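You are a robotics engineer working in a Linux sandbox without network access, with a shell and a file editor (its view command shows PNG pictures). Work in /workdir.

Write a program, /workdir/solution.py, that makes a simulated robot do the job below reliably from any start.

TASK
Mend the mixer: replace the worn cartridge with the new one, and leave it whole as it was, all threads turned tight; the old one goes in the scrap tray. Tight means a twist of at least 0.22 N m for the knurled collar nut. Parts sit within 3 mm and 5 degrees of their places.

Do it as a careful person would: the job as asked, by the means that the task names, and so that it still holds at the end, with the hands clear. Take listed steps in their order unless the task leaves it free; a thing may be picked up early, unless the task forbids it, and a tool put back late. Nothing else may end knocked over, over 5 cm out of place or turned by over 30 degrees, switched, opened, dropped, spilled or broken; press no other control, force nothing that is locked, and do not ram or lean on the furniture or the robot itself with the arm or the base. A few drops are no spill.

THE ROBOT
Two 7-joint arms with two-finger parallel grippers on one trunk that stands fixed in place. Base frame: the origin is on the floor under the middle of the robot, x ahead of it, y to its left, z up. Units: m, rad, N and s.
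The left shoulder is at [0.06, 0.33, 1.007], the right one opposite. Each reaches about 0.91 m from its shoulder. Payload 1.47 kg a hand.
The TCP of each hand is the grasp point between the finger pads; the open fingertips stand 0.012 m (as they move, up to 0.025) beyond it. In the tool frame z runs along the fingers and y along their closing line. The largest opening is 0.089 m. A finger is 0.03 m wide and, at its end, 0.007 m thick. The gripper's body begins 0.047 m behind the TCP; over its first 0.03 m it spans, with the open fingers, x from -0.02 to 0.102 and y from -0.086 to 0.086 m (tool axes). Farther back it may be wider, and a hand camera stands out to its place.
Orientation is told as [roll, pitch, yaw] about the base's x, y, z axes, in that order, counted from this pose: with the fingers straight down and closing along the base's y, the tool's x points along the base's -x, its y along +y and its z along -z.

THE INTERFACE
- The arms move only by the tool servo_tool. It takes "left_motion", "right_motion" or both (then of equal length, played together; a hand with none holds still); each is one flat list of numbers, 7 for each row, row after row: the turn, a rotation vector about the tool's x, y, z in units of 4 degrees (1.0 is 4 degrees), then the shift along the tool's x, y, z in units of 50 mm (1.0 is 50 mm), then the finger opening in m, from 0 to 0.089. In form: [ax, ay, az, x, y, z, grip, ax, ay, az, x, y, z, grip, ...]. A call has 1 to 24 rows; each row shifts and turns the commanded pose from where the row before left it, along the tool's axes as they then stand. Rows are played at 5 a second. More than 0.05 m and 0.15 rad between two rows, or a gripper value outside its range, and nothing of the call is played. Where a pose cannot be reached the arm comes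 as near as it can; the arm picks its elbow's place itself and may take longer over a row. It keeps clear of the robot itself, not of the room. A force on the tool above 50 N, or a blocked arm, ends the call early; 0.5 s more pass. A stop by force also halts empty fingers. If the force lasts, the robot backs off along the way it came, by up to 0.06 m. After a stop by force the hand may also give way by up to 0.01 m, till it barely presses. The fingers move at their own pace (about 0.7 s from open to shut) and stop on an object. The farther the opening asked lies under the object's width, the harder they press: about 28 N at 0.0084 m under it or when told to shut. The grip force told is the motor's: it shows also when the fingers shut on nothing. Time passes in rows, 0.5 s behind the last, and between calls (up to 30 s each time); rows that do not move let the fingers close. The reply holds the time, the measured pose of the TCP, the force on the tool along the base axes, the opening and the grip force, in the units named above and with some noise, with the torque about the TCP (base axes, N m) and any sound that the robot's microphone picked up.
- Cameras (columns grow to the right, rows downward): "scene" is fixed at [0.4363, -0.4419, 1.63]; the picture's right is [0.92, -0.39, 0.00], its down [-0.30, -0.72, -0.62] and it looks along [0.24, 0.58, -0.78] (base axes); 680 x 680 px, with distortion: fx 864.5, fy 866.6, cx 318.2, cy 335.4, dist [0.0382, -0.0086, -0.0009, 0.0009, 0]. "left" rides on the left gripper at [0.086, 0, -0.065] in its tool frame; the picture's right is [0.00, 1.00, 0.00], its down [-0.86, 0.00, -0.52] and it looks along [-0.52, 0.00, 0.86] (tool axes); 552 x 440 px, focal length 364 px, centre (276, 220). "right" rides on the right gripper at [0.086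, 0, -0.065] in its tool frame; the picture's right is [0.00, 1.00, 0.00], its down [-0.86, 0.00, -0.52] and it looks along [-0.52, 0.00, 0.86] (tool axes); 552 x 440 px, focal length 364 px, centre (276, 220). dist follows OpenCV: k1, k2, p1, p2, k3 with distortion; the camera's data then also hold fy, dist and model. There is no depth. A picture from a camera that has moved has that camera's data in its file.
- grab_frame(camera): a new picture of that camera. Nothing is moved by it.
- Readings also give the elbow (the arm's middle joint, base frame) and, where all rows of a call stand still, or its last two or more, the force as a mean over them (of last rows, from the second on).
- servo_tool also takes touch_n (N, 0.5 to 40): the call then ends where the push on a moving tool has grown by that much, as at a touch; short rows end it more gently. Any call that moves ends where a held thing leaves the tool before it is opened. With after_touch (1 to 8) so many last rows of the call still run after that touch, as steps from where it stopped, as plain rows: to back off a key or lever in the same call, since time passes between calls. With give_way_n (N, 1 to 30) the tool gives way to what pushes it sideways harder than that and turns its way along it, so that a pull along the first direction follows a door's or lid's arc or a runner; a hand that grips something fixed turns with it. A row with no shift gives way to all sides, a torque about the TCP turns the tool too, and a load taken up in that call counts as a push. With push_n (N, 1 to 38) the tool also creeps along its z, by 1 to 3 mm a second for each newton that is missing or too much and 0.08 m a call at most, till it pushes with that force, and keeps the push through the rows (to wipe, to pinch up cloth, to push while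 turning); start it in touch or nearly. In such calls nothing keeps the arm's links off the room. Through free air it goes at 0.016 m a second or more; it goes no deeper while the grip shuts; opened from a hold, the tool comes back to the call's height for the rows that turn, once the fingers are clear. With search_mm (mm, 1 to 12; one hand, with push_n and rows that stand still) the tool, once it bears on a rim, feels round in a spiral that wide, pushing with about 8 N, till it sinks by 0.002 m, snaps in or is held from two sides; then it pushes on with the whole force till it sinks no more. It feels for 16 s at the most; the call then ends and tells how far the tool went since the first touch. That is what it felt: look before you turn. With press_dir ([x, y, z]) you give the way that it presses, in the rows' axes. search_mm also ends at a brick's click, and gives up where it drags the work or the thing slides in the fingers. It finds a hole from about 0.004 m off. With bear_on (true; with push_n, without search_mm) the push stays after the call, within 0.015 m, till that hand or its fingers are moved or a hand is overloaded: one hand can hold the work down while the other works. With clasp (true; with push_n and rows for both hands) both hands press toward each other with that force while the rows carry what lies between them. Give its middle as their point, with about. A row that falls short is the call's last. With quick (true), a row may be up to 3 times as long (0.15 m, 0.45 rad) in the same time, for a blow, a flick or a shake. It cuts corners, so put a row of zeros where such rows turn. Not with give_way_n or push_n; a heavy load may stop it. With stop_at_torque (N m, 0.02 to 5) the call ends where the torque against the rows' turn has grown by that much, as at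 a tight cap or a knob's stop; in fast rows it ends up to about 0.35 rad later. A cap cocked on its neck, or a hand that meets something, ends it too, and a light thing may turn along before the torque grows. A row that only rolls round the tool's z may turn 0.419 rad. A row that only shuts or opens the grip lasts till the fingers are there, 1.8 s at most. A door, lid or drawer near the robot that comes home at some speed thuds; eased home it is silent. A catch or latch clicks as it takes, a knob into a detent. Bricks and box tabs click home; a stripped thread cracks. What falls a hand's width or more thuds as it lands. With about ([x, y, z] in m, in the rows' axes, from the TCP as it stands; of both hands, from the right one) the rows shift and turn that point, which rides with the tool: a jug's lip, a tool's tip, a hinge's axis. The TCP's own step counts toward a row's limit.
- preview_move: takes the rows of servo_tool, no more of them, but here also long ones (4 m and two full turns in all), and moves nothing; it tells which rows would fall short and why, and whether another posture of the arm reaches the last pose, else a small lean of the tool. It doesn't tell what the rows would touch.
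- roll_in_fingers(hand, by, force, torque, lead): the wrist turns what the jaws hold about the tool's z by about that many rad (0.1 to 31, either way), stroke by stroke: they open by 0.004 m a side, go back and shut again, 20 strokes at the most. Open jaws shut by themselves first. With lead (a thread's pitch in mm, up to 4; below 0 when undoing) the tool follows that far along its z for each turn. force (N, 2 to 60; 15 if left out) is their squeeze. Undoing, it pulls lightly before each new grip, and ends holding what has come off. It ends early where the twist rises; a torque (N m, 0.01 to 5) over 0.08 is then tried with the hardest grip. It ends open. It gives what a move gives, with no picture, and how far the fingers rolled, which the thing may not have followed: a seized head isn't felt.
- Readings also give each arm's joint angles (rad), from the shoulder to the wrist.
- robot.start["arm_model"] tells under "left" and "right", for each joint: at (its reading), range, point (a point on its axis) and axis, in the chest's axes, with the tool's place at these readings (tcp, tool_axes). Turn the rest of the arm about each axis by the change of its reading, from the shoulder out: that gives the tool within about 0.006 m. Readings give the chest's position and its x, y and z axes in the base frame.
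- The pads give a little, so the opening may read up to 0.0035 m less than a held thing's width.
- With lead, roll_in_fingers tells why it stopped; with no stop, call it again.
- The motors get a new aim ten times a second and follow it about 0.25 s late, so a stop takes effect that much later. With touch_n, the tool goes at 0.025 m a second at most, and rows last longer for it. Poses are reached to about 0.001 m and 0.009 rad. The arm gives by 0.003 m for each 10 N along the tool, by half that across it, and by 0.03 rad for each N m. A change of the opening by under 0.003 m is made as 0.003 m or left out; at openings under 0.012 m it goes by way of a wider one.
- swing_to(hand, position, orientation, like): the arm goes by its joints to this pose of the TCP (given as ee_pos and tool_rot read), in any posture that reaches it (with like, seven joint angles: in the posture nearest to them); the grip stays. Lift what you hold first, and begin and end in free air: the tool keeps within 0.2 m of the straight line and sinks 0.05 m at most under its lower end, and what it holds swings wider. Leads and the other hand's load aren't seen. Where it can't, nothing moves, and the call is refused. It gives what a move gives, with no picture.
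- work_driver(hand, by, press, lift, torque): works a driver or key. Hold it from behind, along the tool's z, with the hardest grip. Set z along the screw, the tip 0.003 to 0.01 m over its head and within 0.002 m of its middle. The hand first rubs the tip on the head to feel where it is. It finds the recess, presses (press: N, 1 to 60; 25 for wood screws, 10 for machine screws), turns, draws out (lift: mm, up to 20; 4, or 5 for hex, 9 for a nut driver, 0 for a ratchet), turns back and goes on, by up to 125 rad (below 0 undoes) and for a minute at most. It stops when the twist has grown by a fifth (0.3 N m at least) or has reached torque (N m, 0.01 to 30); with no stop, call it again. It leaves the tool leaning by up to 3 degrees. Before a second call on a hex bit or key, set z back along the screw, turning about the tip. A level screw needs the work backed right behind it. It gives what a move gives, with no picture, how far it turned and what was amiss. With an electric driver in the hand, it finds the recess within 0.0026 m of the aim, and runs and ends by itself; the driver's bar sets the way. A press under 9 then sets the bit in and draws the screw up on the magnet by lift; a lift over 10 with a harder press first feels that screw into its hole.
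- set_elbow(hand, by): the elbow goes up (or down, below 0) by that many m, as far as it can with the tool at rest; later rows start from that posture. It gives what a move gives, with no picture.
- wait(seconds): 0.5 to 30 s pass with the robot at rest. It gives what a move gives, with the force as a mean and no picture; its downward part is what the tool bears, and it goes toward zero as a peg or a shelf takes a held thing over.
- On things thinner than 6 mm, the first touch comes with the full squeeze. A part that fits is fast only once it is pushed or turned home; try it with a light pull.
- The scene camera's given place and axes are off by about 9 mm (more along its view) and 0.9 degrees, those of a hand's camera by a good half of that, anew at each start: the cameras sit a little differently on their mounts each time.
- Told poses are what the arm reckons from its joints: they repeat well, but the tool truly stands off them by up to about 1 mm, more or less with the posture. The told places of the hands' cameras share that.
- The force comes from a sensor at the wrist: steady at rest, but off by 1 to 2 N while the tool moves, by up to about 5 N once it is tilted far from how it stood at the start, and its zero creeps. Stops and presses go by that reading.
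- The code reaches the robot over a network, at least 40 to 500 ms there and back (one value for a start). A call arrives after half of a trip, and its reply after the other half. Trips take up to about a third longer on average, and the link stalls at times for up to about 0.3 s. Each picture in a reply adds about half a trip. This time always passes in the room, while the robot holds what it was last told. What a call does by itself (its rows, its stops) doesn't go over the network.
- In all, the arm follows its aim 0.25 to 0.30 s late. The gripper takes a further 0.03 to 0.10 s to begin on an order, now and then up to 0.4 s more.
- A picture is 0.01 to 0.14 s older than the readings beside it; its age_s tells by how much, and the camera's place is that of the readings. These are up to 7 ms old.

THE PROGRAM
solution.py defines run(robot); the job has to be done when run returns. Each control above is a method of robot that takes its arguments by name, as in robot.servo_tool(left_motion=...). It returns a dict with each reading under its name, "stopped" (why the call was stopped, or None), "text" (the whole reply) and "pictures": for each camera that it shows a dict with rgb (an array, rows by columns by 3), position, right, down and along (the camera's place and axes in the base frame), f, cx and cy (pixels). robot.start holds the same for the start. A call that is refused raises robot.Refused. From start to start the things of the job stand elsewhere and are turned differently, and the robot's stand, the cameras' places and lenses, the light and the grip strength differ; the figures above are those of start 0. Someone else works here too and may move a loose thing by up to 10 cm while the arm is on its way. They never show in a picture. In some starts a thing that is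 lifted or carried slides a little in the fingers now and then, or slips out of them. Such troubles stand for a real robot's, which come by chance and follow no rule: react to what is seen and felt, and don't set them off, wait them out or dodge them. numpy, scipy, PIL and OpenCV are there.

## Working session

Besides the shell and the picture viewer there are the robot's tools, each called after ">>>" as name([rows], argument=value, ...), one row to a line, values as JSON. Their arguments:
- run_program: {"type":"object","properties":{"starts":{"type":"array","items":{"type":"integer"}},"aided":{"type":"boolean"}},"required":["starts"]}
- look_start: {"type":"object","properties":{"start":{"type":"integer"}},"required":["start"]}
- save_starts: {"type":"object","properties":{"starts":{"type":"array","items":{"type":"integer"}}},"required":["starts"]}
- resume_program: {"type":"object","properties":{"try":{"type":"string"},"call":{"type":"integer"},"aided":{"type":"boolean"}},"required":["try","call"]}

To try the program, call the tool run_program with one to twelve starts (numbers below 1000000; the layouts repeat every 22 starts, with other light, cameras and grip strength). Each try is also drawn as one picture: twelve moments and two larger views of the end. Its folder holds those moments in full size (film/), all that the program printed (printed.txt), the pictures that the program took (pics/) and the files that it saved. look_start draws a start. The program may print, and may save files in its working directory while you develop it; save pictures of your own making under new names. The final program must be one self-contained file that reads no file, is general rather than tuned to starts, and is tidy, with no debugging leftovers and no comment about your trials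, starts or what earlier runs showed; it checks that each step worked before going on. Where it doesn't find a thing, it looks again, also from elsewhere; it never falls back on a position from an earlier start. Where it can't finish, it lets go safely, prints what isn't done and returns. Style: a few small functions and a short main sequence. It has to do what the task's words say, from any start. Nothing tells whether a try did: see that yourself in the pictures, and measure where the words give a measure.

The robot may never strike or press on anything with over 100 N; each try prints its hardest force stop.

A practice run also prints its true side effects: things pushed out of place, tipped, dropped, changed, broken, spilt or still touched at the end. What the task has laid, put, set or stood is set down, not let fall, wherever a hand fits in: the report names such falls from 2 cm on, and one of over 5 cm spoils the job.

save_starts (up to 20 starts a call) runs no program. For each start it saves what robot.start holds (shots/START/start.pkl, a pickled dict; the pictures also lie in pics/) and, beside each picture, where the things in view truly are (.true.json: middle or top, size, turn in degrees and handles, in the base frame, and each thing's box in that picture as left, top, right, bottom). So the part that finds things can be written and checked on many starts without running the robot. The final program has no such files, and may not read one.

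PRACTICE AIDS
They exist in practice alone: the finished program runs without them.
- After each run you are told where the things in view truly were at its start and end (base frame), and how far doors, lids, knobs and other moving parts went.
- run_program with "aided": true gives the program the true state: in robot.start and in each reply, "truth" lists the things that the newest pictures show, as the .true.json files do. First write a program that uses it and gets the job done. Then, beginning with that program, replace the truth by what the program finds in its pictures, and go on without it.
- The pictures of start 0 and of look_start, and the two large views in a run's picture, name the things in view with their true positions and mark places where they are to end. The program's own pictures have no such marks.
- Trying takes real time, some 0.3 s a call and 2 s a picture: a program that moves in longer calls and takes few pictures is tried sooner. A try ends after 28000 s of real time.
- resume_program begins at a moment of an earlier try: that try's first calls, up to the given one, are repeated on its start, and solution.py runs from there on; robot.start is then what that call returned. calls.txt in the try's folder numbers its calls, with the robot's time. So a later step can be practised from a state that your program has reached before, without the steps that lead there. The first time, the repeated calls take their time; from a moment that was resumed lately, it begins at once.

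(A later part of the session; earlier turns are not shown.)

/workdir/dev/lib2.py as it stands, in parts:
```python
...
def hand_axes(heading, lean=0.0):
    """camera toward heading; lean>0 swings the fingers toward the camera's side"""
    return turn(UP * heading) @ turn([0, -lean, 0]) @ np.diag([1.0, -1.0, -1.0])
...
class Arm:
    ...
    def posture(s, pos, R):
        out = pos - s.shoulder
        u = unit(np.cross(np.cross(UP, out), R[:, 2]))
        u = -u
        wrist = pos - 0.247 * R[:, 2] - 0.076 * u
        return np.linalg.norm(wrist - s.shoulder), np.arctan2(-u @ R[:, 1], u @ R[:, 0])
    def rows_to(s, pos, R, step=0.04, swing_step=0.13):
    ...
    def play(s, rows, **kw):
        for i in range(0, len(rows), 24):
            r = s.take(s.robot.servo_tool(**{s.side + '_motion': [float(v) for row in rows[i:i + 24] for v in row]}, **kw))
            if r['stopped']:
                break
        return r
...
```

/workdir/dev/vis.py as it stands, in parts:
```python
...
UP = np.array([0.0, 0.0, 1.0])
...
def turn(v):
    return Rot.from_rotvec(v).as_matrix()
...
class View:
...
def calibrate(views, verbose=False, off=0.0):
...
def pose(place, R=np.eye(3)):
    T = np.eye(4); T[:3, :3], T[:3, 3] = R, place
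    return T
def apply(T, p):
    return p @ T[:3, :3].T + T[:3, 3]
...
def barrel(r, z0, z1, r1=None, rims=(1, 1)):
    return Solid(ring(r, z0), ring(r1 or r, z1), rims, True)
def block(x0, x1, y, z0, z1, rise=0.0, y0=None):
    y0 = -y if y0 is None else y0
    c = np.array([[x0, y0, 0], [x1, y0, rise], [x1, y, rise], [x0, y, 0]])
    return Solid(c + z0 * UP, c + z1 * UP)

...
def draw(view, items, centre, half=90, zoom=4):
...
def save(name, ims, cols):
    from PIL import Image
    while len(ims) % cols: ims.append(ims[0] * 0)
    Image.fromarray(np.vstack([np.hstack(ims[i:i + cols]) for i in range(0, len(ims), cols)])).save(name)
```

View /workdir/runs/012_start22/film.png

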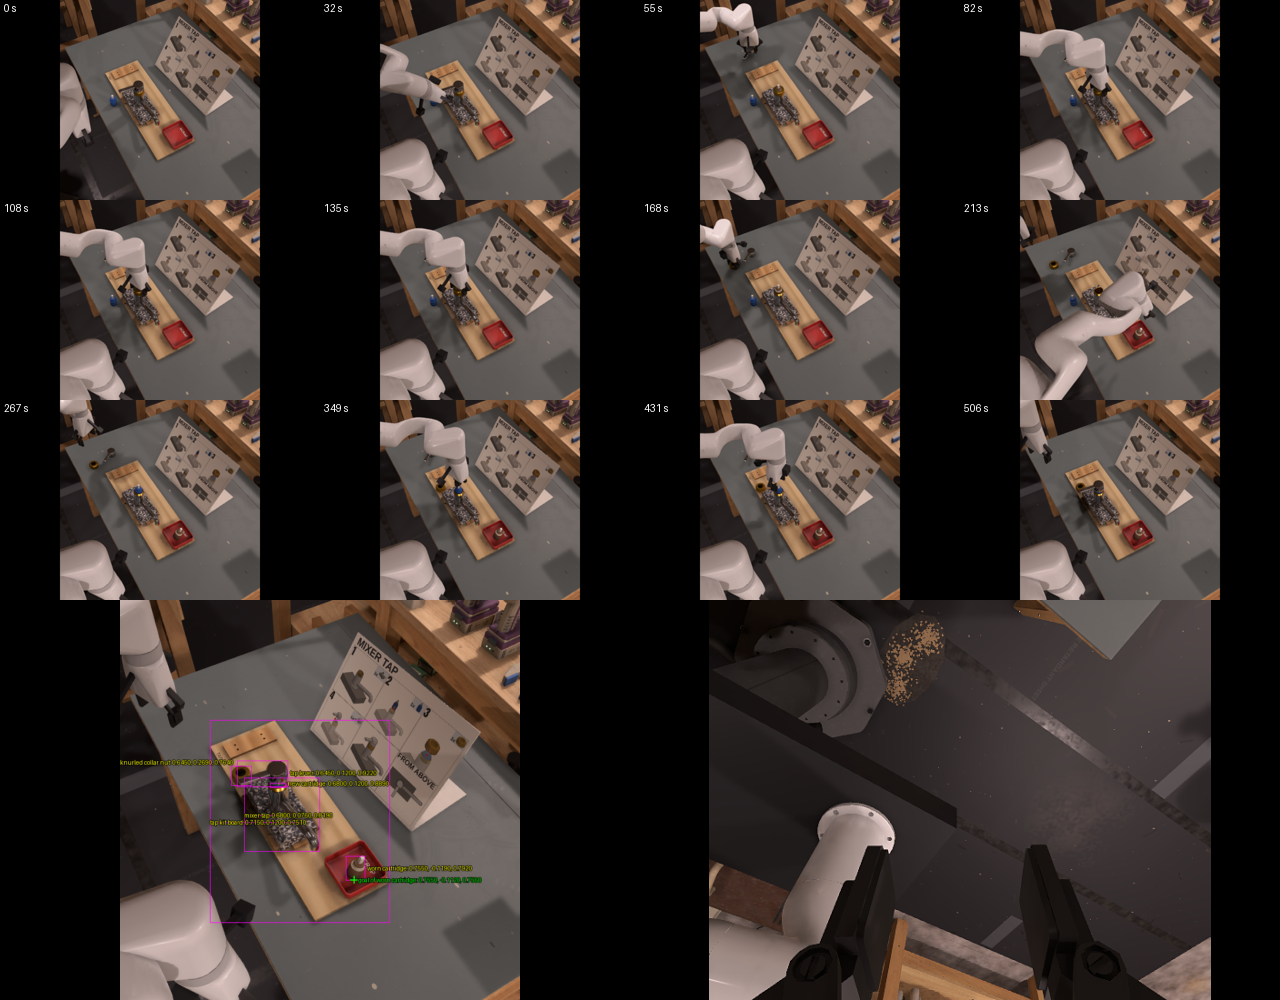

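```bash
cd /workdir; grep -v -E '^(cal|stroke|screw|still|old|new|nut |lever |wide)' runs/012_start23/log.txt | cut -c1-200 | sed 's/  */ /g; s/ T\[[^]]*\]//' | head -48; grep -n -E ' (28[6-9]|29[0-6])\.' runs/012_start22/calls.txt | cut -c1-260
```

```text
start t0 p[0.3466 0.1823 1.108 ] h180 g0.0887 F[0. 0. 0.]
over_lever t42 p[0.6799 0.0697 0.9847] h-158 g0.0887 F[ 0.1 0. -0.2] | [0.644, 0.07, 0.921] y-90.0 t0 rel[33.4 14. 63.5] 68
held_lever t49 p[0.6802 0.0701 0.9241] h-158 g0.0475 F[-0.1 -0. -0.2] | [0.644, 0.07, 0.921] y-90.0 t0 rel[33.5 13.6 3.1] 68
held_lever t52 p[0.6806 0.0701 0.9689] h-158 g0.0475 F[-0.1 0.1 -1.4] | [0.644, 0.07, 0.966] y-90.0 t0 rel[33.9 13.8 2.9] 68
carry t56 p[0.7077 0.4803 0.9512] h-115 g0.0475 F[ 0.1 0.2 -1.7] | [0.681, 0.455, 0.948] y-47.0 t0 rel[34.1 13.8 3.2] 68
held_lever t59 p[0.7108 0.4795 0.7856] h-115 g0.0475 F[-0. 0. -1.2] | [0.684, 0.455, 0.782] y-47.0 t0 rel[33.4 14.2 3.5] 68
touch t62 p[0.7117 0.4803 0.7657] h-114 g0.0475 F[ 0.1 -0.1 -0.1] | [0.685, 0.455, 0.762] y-47.0 t0 rel[34.1 13.9 3.6] 67 STOP stopped in row 7 (left hand): the force on
left t64 p[0.7109 0.4803 0.8456] h-114 g0.0884 F[ 0. 0. -0.1] | [0.685, 0.456, 0.762] y-47.0 t0 rel[33.1 13.8 83.5] 67
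over_nut t72 p[0.6792 0.0696 0.9706] h-166 g0.0884 F[ 0. -0. -0.1] | [0.68, 0.07, 0.884] y-90.0 t0 rel[-0.9 0.3 86.6] 76
held_nut t166 p[0.6802 0.0702 0.9048] h120 g0.0508 F[-0.1 -0.1 -1. ] | [0.68, 0.07, 0.892] y116.0 t1 rel[-0.1 -0.3 12.8] -4
held_nut t171 p[0.6797 0.0696 0.9699] h120 g0.0508 F[ 0. -0.1 -0.8] | [0.68, 0.069, 0.957] y116.0 t1 rel[-0.7 -0.1 12.9] -4
carry t176 p[0.5846 0.4455 0.9497] h17 g0.0508 F[-0.1 -0.3 -0.7] | [0.584, 0.445, 0.938] y14.0 t0 rel[-0.7 0.3 11.7] -3
held_nut t178 p[0.5851 0.4452 0.7855] h17 g0.0508 F[-0. -0. -0.8] | [0.584, 0.445, 0.773] y14.0 t0 rel[-1.1 -0.2 12.5] -3
touch t181 p[0.5853 0.4455 0.7648] h17 g0.0508 F[ 0.1 0.1 -0.3] | [0.585, 0.445, 0.752] y14.0 t0 rel[-0.5 0.4 12.8] -3 STOP stopped in row 8 (left hand): the force on t
left t184 p[0.5853 0.4442 0.8441] h17 g0.0749 F[ 0.1 -0.3 -0.5] | [0.585, 0.445, 0.752] y14.0 t0 rel[-0.2 -1. 92.1] -3
(np.float64(0.5527114909686008), np.float64(1.1030902904502066e-16))
over_old t206 p[0.6341 0.0416 1.0208] h33 g0.0500 F[0.3 0.2 0.5] | [0.68, 0.07, 0.889] y-90.0 t0 rel[-22.6 0.7 140.6] -123
at t212 p[0.6754 0.0668 0.9144] h33 g0.0500 F[0.2 0. 0.6] | [0.68, 0.07, 0.889] y-90.0 t0 rel[-8.6 -0.2 24.5] -123
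held_old t215 p[0.6752 0.0671 0.9152] h33 g0.0347 F[-1.2 0.8 3.1] | [0.68, 0.07, 0.889] y-90.0 t0 rel[-9. 0.2 25.2] -123
held_old t219 p[0.6752 0.0664 0.9635] h32 g0.0347 F[ 0.2 0.1 -0. ] | [0.681, 0.07, 0.937] y-90.0 t0 rel[-8.1 0.1 26.1] -122
carry t222 p[ 0.7562 -0.1623 0.9501] h20 g0.0347 F[ 0. -0.2 -0.6] | [0.756, -0.163, 0.923] y-101.0 t14 rel[-8.5 0.6 25.7] -121
held_old t224 p[ 0.7544 -0.1616 0.84 ] h20 g0.0347 F[ 0.2 0.2 -0.3] | [0.754, -0.162, 0.813] y-102.0 t15 rel[-8.4 0.3 25.7] -122
touch t227 p[ 0.7544 -0.1613 0.8201] h20 g0.0347 F[0.4 0.2 0.7] | [0.754, -0.162, 0.793] y-102.0 t15 rel[-8.6 0.6 25.7] -122 STOP stopped in row 7 (right hand): the for
tray t231 p[ 0.7544 -0.1608 0.9699] h20 g0.0497 F[0.2 0.1 0.3] | [0.755, -0.166, 0.792] y-100.0 t15 rel[-53.2 5.6 169.7] -120
over_new t258 p[0.481 0.2803 0.8137] h-3 g0.0500 F[ 0.1 -0.2 -0.1] | [0.556, 0.276, 0.758] y-93.0 t90 rel[12.1 0.4 92.7] -90
at t262 p[0.5287 0.277 0.7685] h-3 g0.0500 F[-0.4 0. 0.6] | [0.556, 0.276, 0.758] y-93.0 t90 rel[11.6 -0.4 26.9] -90 STOP stopped in row 4 (left hand): the force o
held_new t265 p[0.5287 0.2768 0.7696] h-3 g0.0340 F[ 0.8 -0.9 3.5] | [0.556, 0.276, 0.757] y-93.0 t90 rel[10.1 -0.6 28.3] -90
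held_new t268 p[0.528 0.2775 0.8277] h-3 g0.0340 F[ 0.1 -0.1 -0.7] | [0.556, 0.276, 0.816] y-93.0 t90 rel[11.3 0.1 28.2] -90
carry t270 p[0.5277 0.2776 0.9707] h-3 g0.0340 F[ 0.1 -0.2 -1.2] | [0.556, 0.276, 0.96] y-93.0 t90 rel[12.1 0.2 27.8] -90
held_new t279 p[0.6011 0.1678 0.964 ] h-87 g0.0337 F[-0.1 -0.1 -0.7] | [0.621, 0.157, 0.943] y163.0 t57 rel[12.7 0.5 28.2] -110
inserted t286 p[0.602 0.1687 0.9177] h-87 g0.0337 F[-0. -0. -0.6] | [0.621, 0.158, 0.896] y163.0 t57 rel[12.6 1.6 28. ] -110
released t288 p[0.602 0.1687 0.9178] h-87 g0.0396 F[-0. -0. -0.1] | [0.579, 0.157, 0.758] y-81.0 t90 rel[ 17.2 128.1 97.5] 6
left t288 p[0.5735 0.1661 0.9458] h-87 g0.0396 F[ 0.1 -0.1 -0.3] | [0.566, 0.237, 0.758] y99.0 t90 rel[-63.2 136.4 133.3] -174
seated t292 p[0.5864 0.1542 0.9505] h-84 g0.0887 F[-0.1 -0.1 -0.2] | [0.566, 0.241, 0.758] y99.0 t90 rel[-89.4 131.3 140.7] -177
over_nut2 t311 p[0.5844 0.4454 0.8455] h17 g0.0887 F[ 0.1 -0.3 -0.3] | [0.585, 0.445, 0.752] y14.0 t0 rel[ 0.8 0.6 93.5] -3
held_nut t320 p[0.5857 0.4455 0.7664] h17 g0.0508 F[ 0.1 -0.2 -0.2] | [0.585, 0.445, 0.752] y13.0 t0 rel[-0.9 0.3 14.4] -4
carry t323 p[0.5866 0.4452 0.9649] h17 g0.0508 F[ 0.1 0.1 -0.9] | [0.586, 0.445, 0.951] y14.0 t0 rel[-0.6 0. 13.9] -3
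held_nut t340 p[0.3699 0.402 0.9619] h3 g0.0508 F[ 0.2 -0.2 -1. ] | [0.37, 0.402, 0.95] y-1.0 t1 rel[-0. 0. 11.9] -4
nut_on t347 p[0.3702 0.4018 0.892 ] h3 g0.0508 F[ 0.1 -0.1 -0.9] | [0.37, 0.401, 0.879] y-1.0 t0 rel[-0.3 0.8 13. ] -4
tight t492 p[0.3859 0.4029 0.6208] h5 g0.0000 F[ 0.2 -0.1 -0.3] | [0.376, 0.4, 0.014] y67.0 t0 rel[-16.2 -18.1 606.4] 62
open t493 p[0.3859 0.4029 0.6208] h5 g0.0652 F[ 0.2 -0.1 -0.3] | [0.376, 0.4, 0.014] y67.0 t0 rel[-16.2 -18.1 606.4] 62
regrip t495 p[0.3859 0.403 0.6208] h5 g0.0000 F[ 0.2 -0.1 -0.3] | [0.376, 0.4, 0.014] y67.0 t0 rel[-16.2 -18. 606.4] 62
tight2 t499 p[0.3863 0.4031 0.6208] h-12 g0.0000 F[ 0.1 -0.2 -0.5] | [0.376, 0.4, 0.014] y67.0 t0 rel[-21. -14.8 606.4] 79
over_lever2 t522 p[0.4625 0.4957 0.734 ] h166 g0.0887 F[-1. -0.7 -0. ] | [0.66, 0.531, 0.762] y-62.0 t0 rel[-178.6 78.8 -54.1] 132
held_lever t535 p[0.4917 0.5494 0.7623] h50 g0.0220 F[-22.2 7.5 12. ] | [0.66, 0.531, 0.762] y-62.0 t0 rel[ 94.4 135.6 -36.9] -112
carry t536 p[0.4997 0.5422 0.8436] h48 g0.0000 F[ 0.5 -0.1 -0.4] | [0.66, 0.531, 0.762] y-62.0 t0 rel[107.9 135.3 50.2] -110 STOP stopped in row 3 (left hand): the held thi
held_lever t545 p[0.5993 0.2665 0.9149] h138 g0.0000 F[ 0.4 -0.2 -0.2] | [0.66, 0.531, 0.762] y-62.0 t0 rel[126.8 241.9 149.7] 160
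lever_on t551 p[0.5988 0.2662 0.8698] h138 g0.0000 F[ 0.3 -0.2 -0.2] | [0.66, 0.531, 0.762] y-62.0 t0 rel[128.5 240.9 104.7] 160
198:198 286.2 s servo_tool
199:199 287.0 s servo_tool
200:200 287.2 s grab_frame
201:201 288.9 s servo_tool
202:202 291.7 s servo_tool
203:203 293.1 s servo_tool
204:204 294.0 s servo_tool
205:205 294.9 s servo_tool
206:206 295.0 s grab_frame
207:207 296.8 s servo_tool
```

```bash
cd /workdir; grep -E ' (25[2-9]|26[0-9]|27[0-9])\.' runs/012_start23/calls.txt | tr '\n' ';'; python3 - <<'E'
import pickle,numpy as np
s=pickle.load(open('shots/0/start.pkl','rb'))
for side in ('left','right'):
    m=s['arm_model'][side]
    print(m if side=='left' else [j['range'] for j in m['joints']] if 'joints' in m else m.keys())
E
grep -n "def " dev/lib.py
cat > dev/e11.py <<'E'
np.set_printoptions(precision=3, suppress=True, linewidth=200)
def run(robot):
    L=Arm(robot,'left'); L.grip=0
    print(L.joints, L.posture(L.pos,L.R))
    R=hand_axes(-2.9,0.8-np.pi/2); p=np.array([0.65,0.07,0.96])
    print(L.posture(p,R))
    rows=L.rows_to(p,R)
    r=robot.preview_move(left_motion=[float(v) for row in rows[:24] for v in row])
    print(len(rows),{k:v for k,v in r.items() if not k.startswith(('right','truth'))})
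    for i in range(0,len(rows),4):
        L.play(rows[i:i+4]); print(L.joints, L.reply['left_elbow'])
    print(L.reply['text'][:600])
E
cat dev/lib2.py dev/e11.py > solution.py
```

```text
150 255.7 s servo_tool;151 257.1 s servo_tool;152 258.2 s servo_tool;153 258.4 s grab_frame;154 262.4 s servo_tool;155 264.1 s servo_tool;156 265.2 s servo_tool;157 265.4 s grab_frame;158 266.8 s servo_tool;159 267.8 s servo_tool;160 268.1 s grab_frame;161 270.1 s servo_tool;162 274.0 s servo_tool;163 275.0 s servo_tool;164 276.0 s servo_tool;165 277.1 s servo_tool;166 278.1 s servo_tool;167 279.1 s servo_tool;168 279.3 s grab_frame;{'at': [1.10497, -0.63495, -0.40003, 1.88967, -0.2433, 1.84167, -2.43124], 'range': [[-3.05433, 3.05433], [-2.02458, 2.05949], [-3.05433, 3.05433], [-0.05236, 3.15905], [-3.05433, 3.05433], [-1.65806, 3.10669], [-3.05433, 3.05433]], 'point': [[0.06, 0.33, 0.0], [0.06, 0.33, 0.0], [-0.0181, 0.4853, 0.2359], [0.0177, 0.4597, 0.2646], [0.2647, 0.2714, 0.4284], [0.2647, 0.2714, 0.4284], [0.3223, 0.2219, 0.3313]], 'axis': [[0.0, 0.0, -1.0], [0.8934, 0.4492, 0.0], [0.2665, -0.5299, -0.8051], [0.6821, 0.6938, -0.231], [-0.7302, 0.6291, -0.2665], [0.6524, 0.7578, 0.0013], [0.0, -0.0017, 1.0]], 'slides': [False, False, False, False, False, False, False], 'tcp': [0.3223, 0.2222, 0.1815], 'tool_axes': [[-1.0, 0.0004, 0.0], [0.0004, 1.0, 0.0017], [0.0, 0.0017, -1.0]]}
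dict_keys(['at', 'range', 'point', 'axis', 'slides', 'tcp', 'tool_axes'])
7:def tool_axes(roll=0.0, pitch=0.0, yaw=0.0):
11:    def __init__(s, robot, side):
15:    def take(s, r):
25:    def rows_to(s, pos, R, step=0.04, turn=0.13, p0=None, R0=None):
36:    def play(s, rows, **kw):
42:    def move(s, pos, R=None, step=0.04, turn=0.13, **kw):
44:    def jaws(s, g, n=1):
47:    def look(s):
49:    def say(s, tag=''):
53:def aim_camera(target, dist, R):
57:def forward(model, q):
69:def inverse(model, chest, pos, R, like):
79:def swing(arm, pos, rpy, like=None):
91:def truth(robot, cam='left', names=('nut','cartridge','lever')):
96:def extra(r):
```

>>> resume_program(try="012_start23", call=161, aided=true)

```text
start 23: the program ran to its end; ended at 280 s after 8 calls; force stops 0; side effects: tap cartridge is still touched; picture: runs/013_start23/film.png
truly, at the start (base frame, m): new cartridge middle [0.556, 0.276, 0.758], turned -93.0 degrees; knurled collar nut middle [0.68, 0.07, 0.884], turned -90.0 degrees; tap lever middle [0.644, 0.07, 0.921], turned -90.0 degrees; scrap tray inside top [0.755, -0.162, 0.756], turned -90.0 degrees
truly, at the end (base frame, m): new cartridge middle [0.612, 0.155, 0.943], turned 158.0 degrees; knurled collar nut middle [0.585, 0.445, 0.752], turned 14.0 degrees; tap lever middle [0.66, 0.531, 0.762], turned -62.0 degrees; worn cartridge middle [0.755, -0.166, 0.792], turned -100.0 degrees; scrap tray inside top [0.755, -0.162, 0.756], turned -90.0 degrees; mixer tap middle [0.68, 0.027, 0.819], turned -90.0 degrees; tap kit board middle [0.715, 0.07, 0.751], turned -90.0 degrees; tap leaflet middle [0.961, 0.094, 0.873], turned -86.0 degrees; scrap tray middle [0.755, -0.162, 0.766], turned -90.0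 degrees
[ 0.972 -0.202 -0.545  2.428  1.845 -0.365 -1.665] (np.float64(0.2545952167255864), np.float64(-0.039474539754228634))
(np.float64(0.467931778875016), np.float64(2.636508226981248))
25 {'stopped': None, 'text': 'left hand would fall short: row 14, 15, 16, 17, 18, 19, 20, 21, 22, 23, 24 (row 14: joint 7 at its end (1 is at the shoulder); short by 0.007 m and 0.07 rad; another posture of the arm reaches the last pose)', 'left hand would fall short': 'row 14, 15, 16, 17, 18, 19, 20, 21, 22, 23, 24 (row 14: joint 7 at its end (1 is at the shoulder); short by 0.007 m and 0.07 rad; another posture of the arm reaches the last pose)', 'pictures': {}}
[ 1.077 -0.052 -0.599  2.286  1.983 -0.386 -2.19 ] [0.0991, 0.3191, 1.3021]
[ 1.037  0.103 -0.534  2.121  2.171 -0.407 -2.777] [0.1211, 0.2789, 1.2939]
[ 0.213  0.227  0.419  2.002  1.963 -0.597 -3.06 ] [0.1658, 0.2851, 1.282]
[-0.377  0.522  1.199  1.997  1.604 -0.944 -3.06 ] [0.2289, 0.3451, 1.251]
[-0.375  0.52   1.197  1.998  1.604 -0.942 -3.06 ] [0.2291, 0.3441, 1.2522]
[-0.375  0.52   1.197  1.998  1.604 -0.942 -3.06 ] [0.2291, 0.3441, 1.2522]
[-0.375  0.52   1.197  1.998  1.604 -0.942 -3.06 ] [0.2291, 0.3441, 1.2522]
t: 279.6
left_ee_pos: [0.5923, 0.1659, 0.9651]
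left_tool_rot: [-0.791, -0.08, 1.593]
left_ft_force: [-0.1, -0.3, -0.7]
left_ft_torque: [0.05, 0.0, 0.02]
left_finger_gap: 0.0337
left_finger_force: 27.9
left_joint angles: [-0.375, 0.52, 1.197, 1.998, 1.604, -0.942, -3.06]
left_elbow: [0.2291, 0.3441, 1.2522]
left hand out of reach, approached as far as the arm can: row 1 (row 1: joint 7 at its end (1 is at the shoulder); short by 0.01 m and 0.122 rad)
right_ee_pos: [0.36, -0.3299, 1.1209]
right_tool_rot: [0.002, -0.002, -2.543]
right_ft_force: [-0.4, 0.0, 0.0]
right_ft_torque: [0.01, -0.07, -0.0
```

```bash
cd /workdir; sed -n 55,90p dev/lib.py
```

```text
    return np.asarray(target) - R @ (cam + along * dist)

def forward(model, q):
    """Tool pose, elbow and Jacobian of an arm at the joint angles q (chest frame)."""
    R, t, axes, points = np.eye(3), np.zeros(3), [], []
    for a, p, d in zip(np.array(model['axis']), np.array(model['point']), np.asarray(q) - model['at']):
        a = a / np.linalg.norm(a)
        axes.append(R @ a); points.append(R @ p + t)
        Q = Rot.from_rotvec(a * d).as_matrix()
        R, t = R @ Q, R @ (p - Q @ p) + t
    tcp = R @ model['tcp'] + t
    J = np.array([[*np.cross(a, tcp - p), *a] for a, p in zip(axes, points)]).T
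    return tcp, R @ np.array(model['tool_axes']).T, J

def inverse(model, chest, pos, R, like):
    q = np.array(like, float); lo, hi = np.array(model['range']).T
    for _ in range(150):
        p, Q, J = forward(model, q)
        e = np.r_[pos - chest - p, Rot.from_matrix(R @ Q.T).as_rotvec()]
        P = J.T @ np.linalg.inv(J @ J.T + 1e-4 * np.eye(6))
        dq = P @ e + 0.1 * (np.eye(7) - np.linalg.pinv(J) @ J) @ (np.array([0.2,0.2,1,0.2,1,0.2,0.05])*(like - q))
        q = np.clip(q + dq / max(1, np.abs(dq).max() / 0.2), lo + 0.05, hi - 0.05)
    return q, np.linalg.norm(e[:3]) + 0.1 * np.linalg.norm(e[3:])

def swing(arm, pos, rpy, like=None):
    robot = arm.robot
    m = MODEL[arm.side]
    R = tool_axes(*rpy)
    if like is None:
        yaw = rpy[2]
        like = np.array([0.2, 0.5, 0, 1.4, 0, 1.2, yaw - 2.9])
    q, e = inverse(m, np.array([0, 0, 1.007]), np.asarray(pos, float), R, np.array(like, float))
    print('ik', q.round(2), round(e, 4))
    e3 = Rot.from_matrix(R @ DOWN).as_euler('xyz')
    return arm.take(robot.swing_to(hand=arm.side, position=[float(v) for v in pos], orientation=[float(v) for v in e3], like=[float(v) for v in q]))
```

```bash
cd /workdir; cat > /tmp/a.py <<'E'
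import sys; sys.path.insert(0,'dev')
from vis import *
st,S=pickle.load(open('runs/012_start22/shots.pkl','rb'))
print([(i,s['tag']) for i,s in enumerate(S)])
idx=[6,8,9,10,12,13,14,15,17,18,20,22,26,28,29,30,32,33,38,40]
ims=[]
for i in idx:
    im=cv2.resize(S[i]['rgb'],None,fx=0.6,fy=0.6,interpolation=cv2.INTER_AREA); cv2.putText(im,f"{i} {S[i]['tag']}",(3,14),0,0.5,(0,255,0),1); ims.append(im)
save('/tmp/m.png',ims,5)
E
python3 /tmp/a.py
```

```text
[(0, 'cal'), (1, 'cal'), (2, 'cal'), (3, 'cal'), (4, 'cal'), (5, 'cal'), (6, 'over_lever'), (7, 'held_lever'), (8, 'held_lever'), (9, 'held_lever'), (10, 'over_nut'), (11, 'held_nut'), (12, 'held_nut'), (13, 'held_nut'), (14, 'old'), (15, 'old'), (16, 'over_old'), (17, 'held_old'), (18, 'held_old'), (19, 'held_old'), (20, 'tray'), (21, 'wide'), (22, 'new'), (23, 'new'), (24, 'new'), (25, 'over_new'), (26, 'held_new'), (27, 'held_new'), (28, 'held_new'), (29, 'inserted'), (30, 'seated'), (31, 'wide'), (32, 'nut'), (33, 'nut'), (34, 'nut'), (35, 'over_nut2'), (36, 'held_nut'), (37, 'held_nut'), (38, 'nut_on'), (39, 'wide'), (40, 'lever'), (41, 'lever'), (42, 'lever'), (43, 'over_lever2'), (44, 'held_lever'), (45, 'held_lever'), (46, 'lever_on'), (47, 'end')]
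```

View /tmp/m.png

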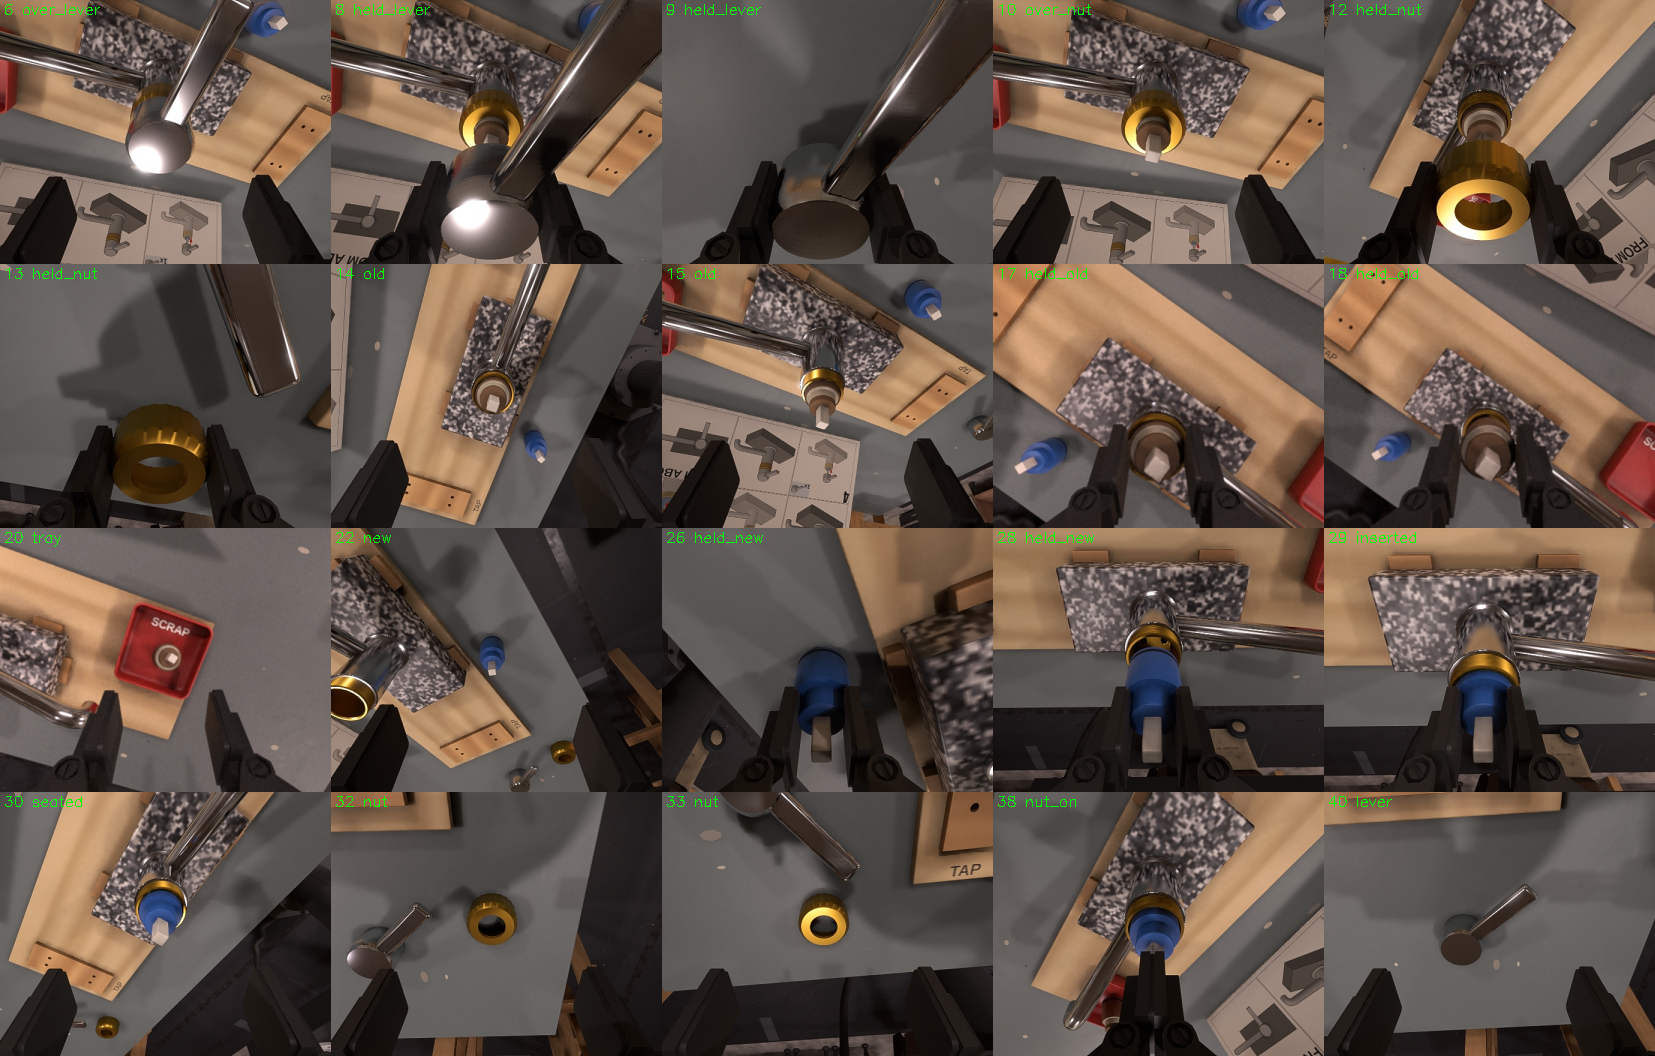

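```bash
cd /workdir; cat > dev/data.py <<'E'
import sys,os; sys.path.insert(0,'/workdir/dev')
from vis import *
def load(run):
    cache=f'/tmp/cal_{os.path.basename(run)}.pkl'
    st,S=pickle.load(open(run+'/shots.pkl','rb'))
    for s in S+[st['left'],st['right'],st['scene']]: s['cx']-=0.5; s['cy']-=0.5
    if os.path.exists(cache): m=pickle.load(open(cache,'rb'))
    else:
        vs=[View(s) for s in S if s['tag']=='cal']+[View(st['left'])]+[View(s) for s in S if s['tag'] in('new','cart')][:3]
        m,_=calibrate(vs,True); pickle.dump(m,open(cache,'wb'))
    V=[View(s,m if s.get('side','left')=='left' else np.zeros(6)) for s in S]
    return S,V,m
def tr(s,key):
    return [t for t in s['truth'] if key in t['name']][0]
def true_pose(t,h,back=0.0):
    R=turn(UP*np.radians(t['yaw']+90))
    if t['tilt']>80: R=R@turn([0,-np.pi/2,0])
    return pose(np.array(t['centre'])+R@[back,0,-h/2],R)
E
cat > /tmp/a.py <<'E'
import sys; sys.path.insert(0,'dev')
from data import *
S,V,m=load('runs/012_start22'); S2,V2,m2=load('runs/012_start23')
LEVER=[barrel(0.024,0,0.036),block(-0.096,-0.02,0.009,0.034,0.043,rise=-0.011)]
NUT=[barrel(0.0255,0,0.024)]
CART=[barrel(0.0175,0.005,0.039),barrel(0.0125,0.039,0.054),block(-0.0045,0.0045,0.0045,0.054,0.074)]
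ims=[]
for i in (4,5,8,40):
    T=true_pose(tr(S[i],'lever'),0.044,0.036); ims.append(draw(V[i],[(LEVER,T)],apply(T,np.array([-0.025,0,0.025])),half=100 if i!=8 else 200,zoom=2 if i!=8 else 1))
for i in (12,33):
    T=true_pose(tr(S[i],'nut'),0.024); ims.append(draw(V[i],[(NUT,T)],apply(T,np.array([0,0,0.012])),half=100 if i==12 else 50,zoom=2 if i==12 else 4))
T=true_pose(tr(S[28],'new'),0.074); ims.append(draw(V[28],[(CART,T)],apply(T,np.array([0,0,0.04])),half=100,zoom=2))
i=23; T=true_pose(tr(S2[i],'new'),0.074); ims.append(draw(V2[i],[(CART,T)],apply(T,np.array([0,0,0.04])),half=50,zoom=4))
save('/tmp/m.png',ims,4)
E
python3 /tmp/a.py
```

```text
n 5477 inl 5306 med 0.124 [13.2  -9.16 -8.58  2.02 -0.06 -1.43] [215, 217, 289, 73, 185, 183, 57, 45, 70, 58, 126, 77, 128, 84, 316, 31, 26, 38, 13, 24, 45, 97, 107, 142, 75, 323, 311, 41, 176, 195, 191, 112, 40, 72, 16, 107, 243, 221, 185, 78, 47, 83, 12, 82, 221]
n 2528 inl 2329 med 0.116 [-1.06 -5.14  1.99 -3.43 -3.72 -1.37] [199, 208, 283, 103, 198, 191, 42, 30, 60, 63, 130, 84, 134, 90, 338, 40, 31, 47, 20, 34, 47, 0, 5, 15, 2, 18, 9, 4, 13, 3, 11, 0, 5, 2, 20, 11, 5, 0, 1, 0, 8, 24]
```

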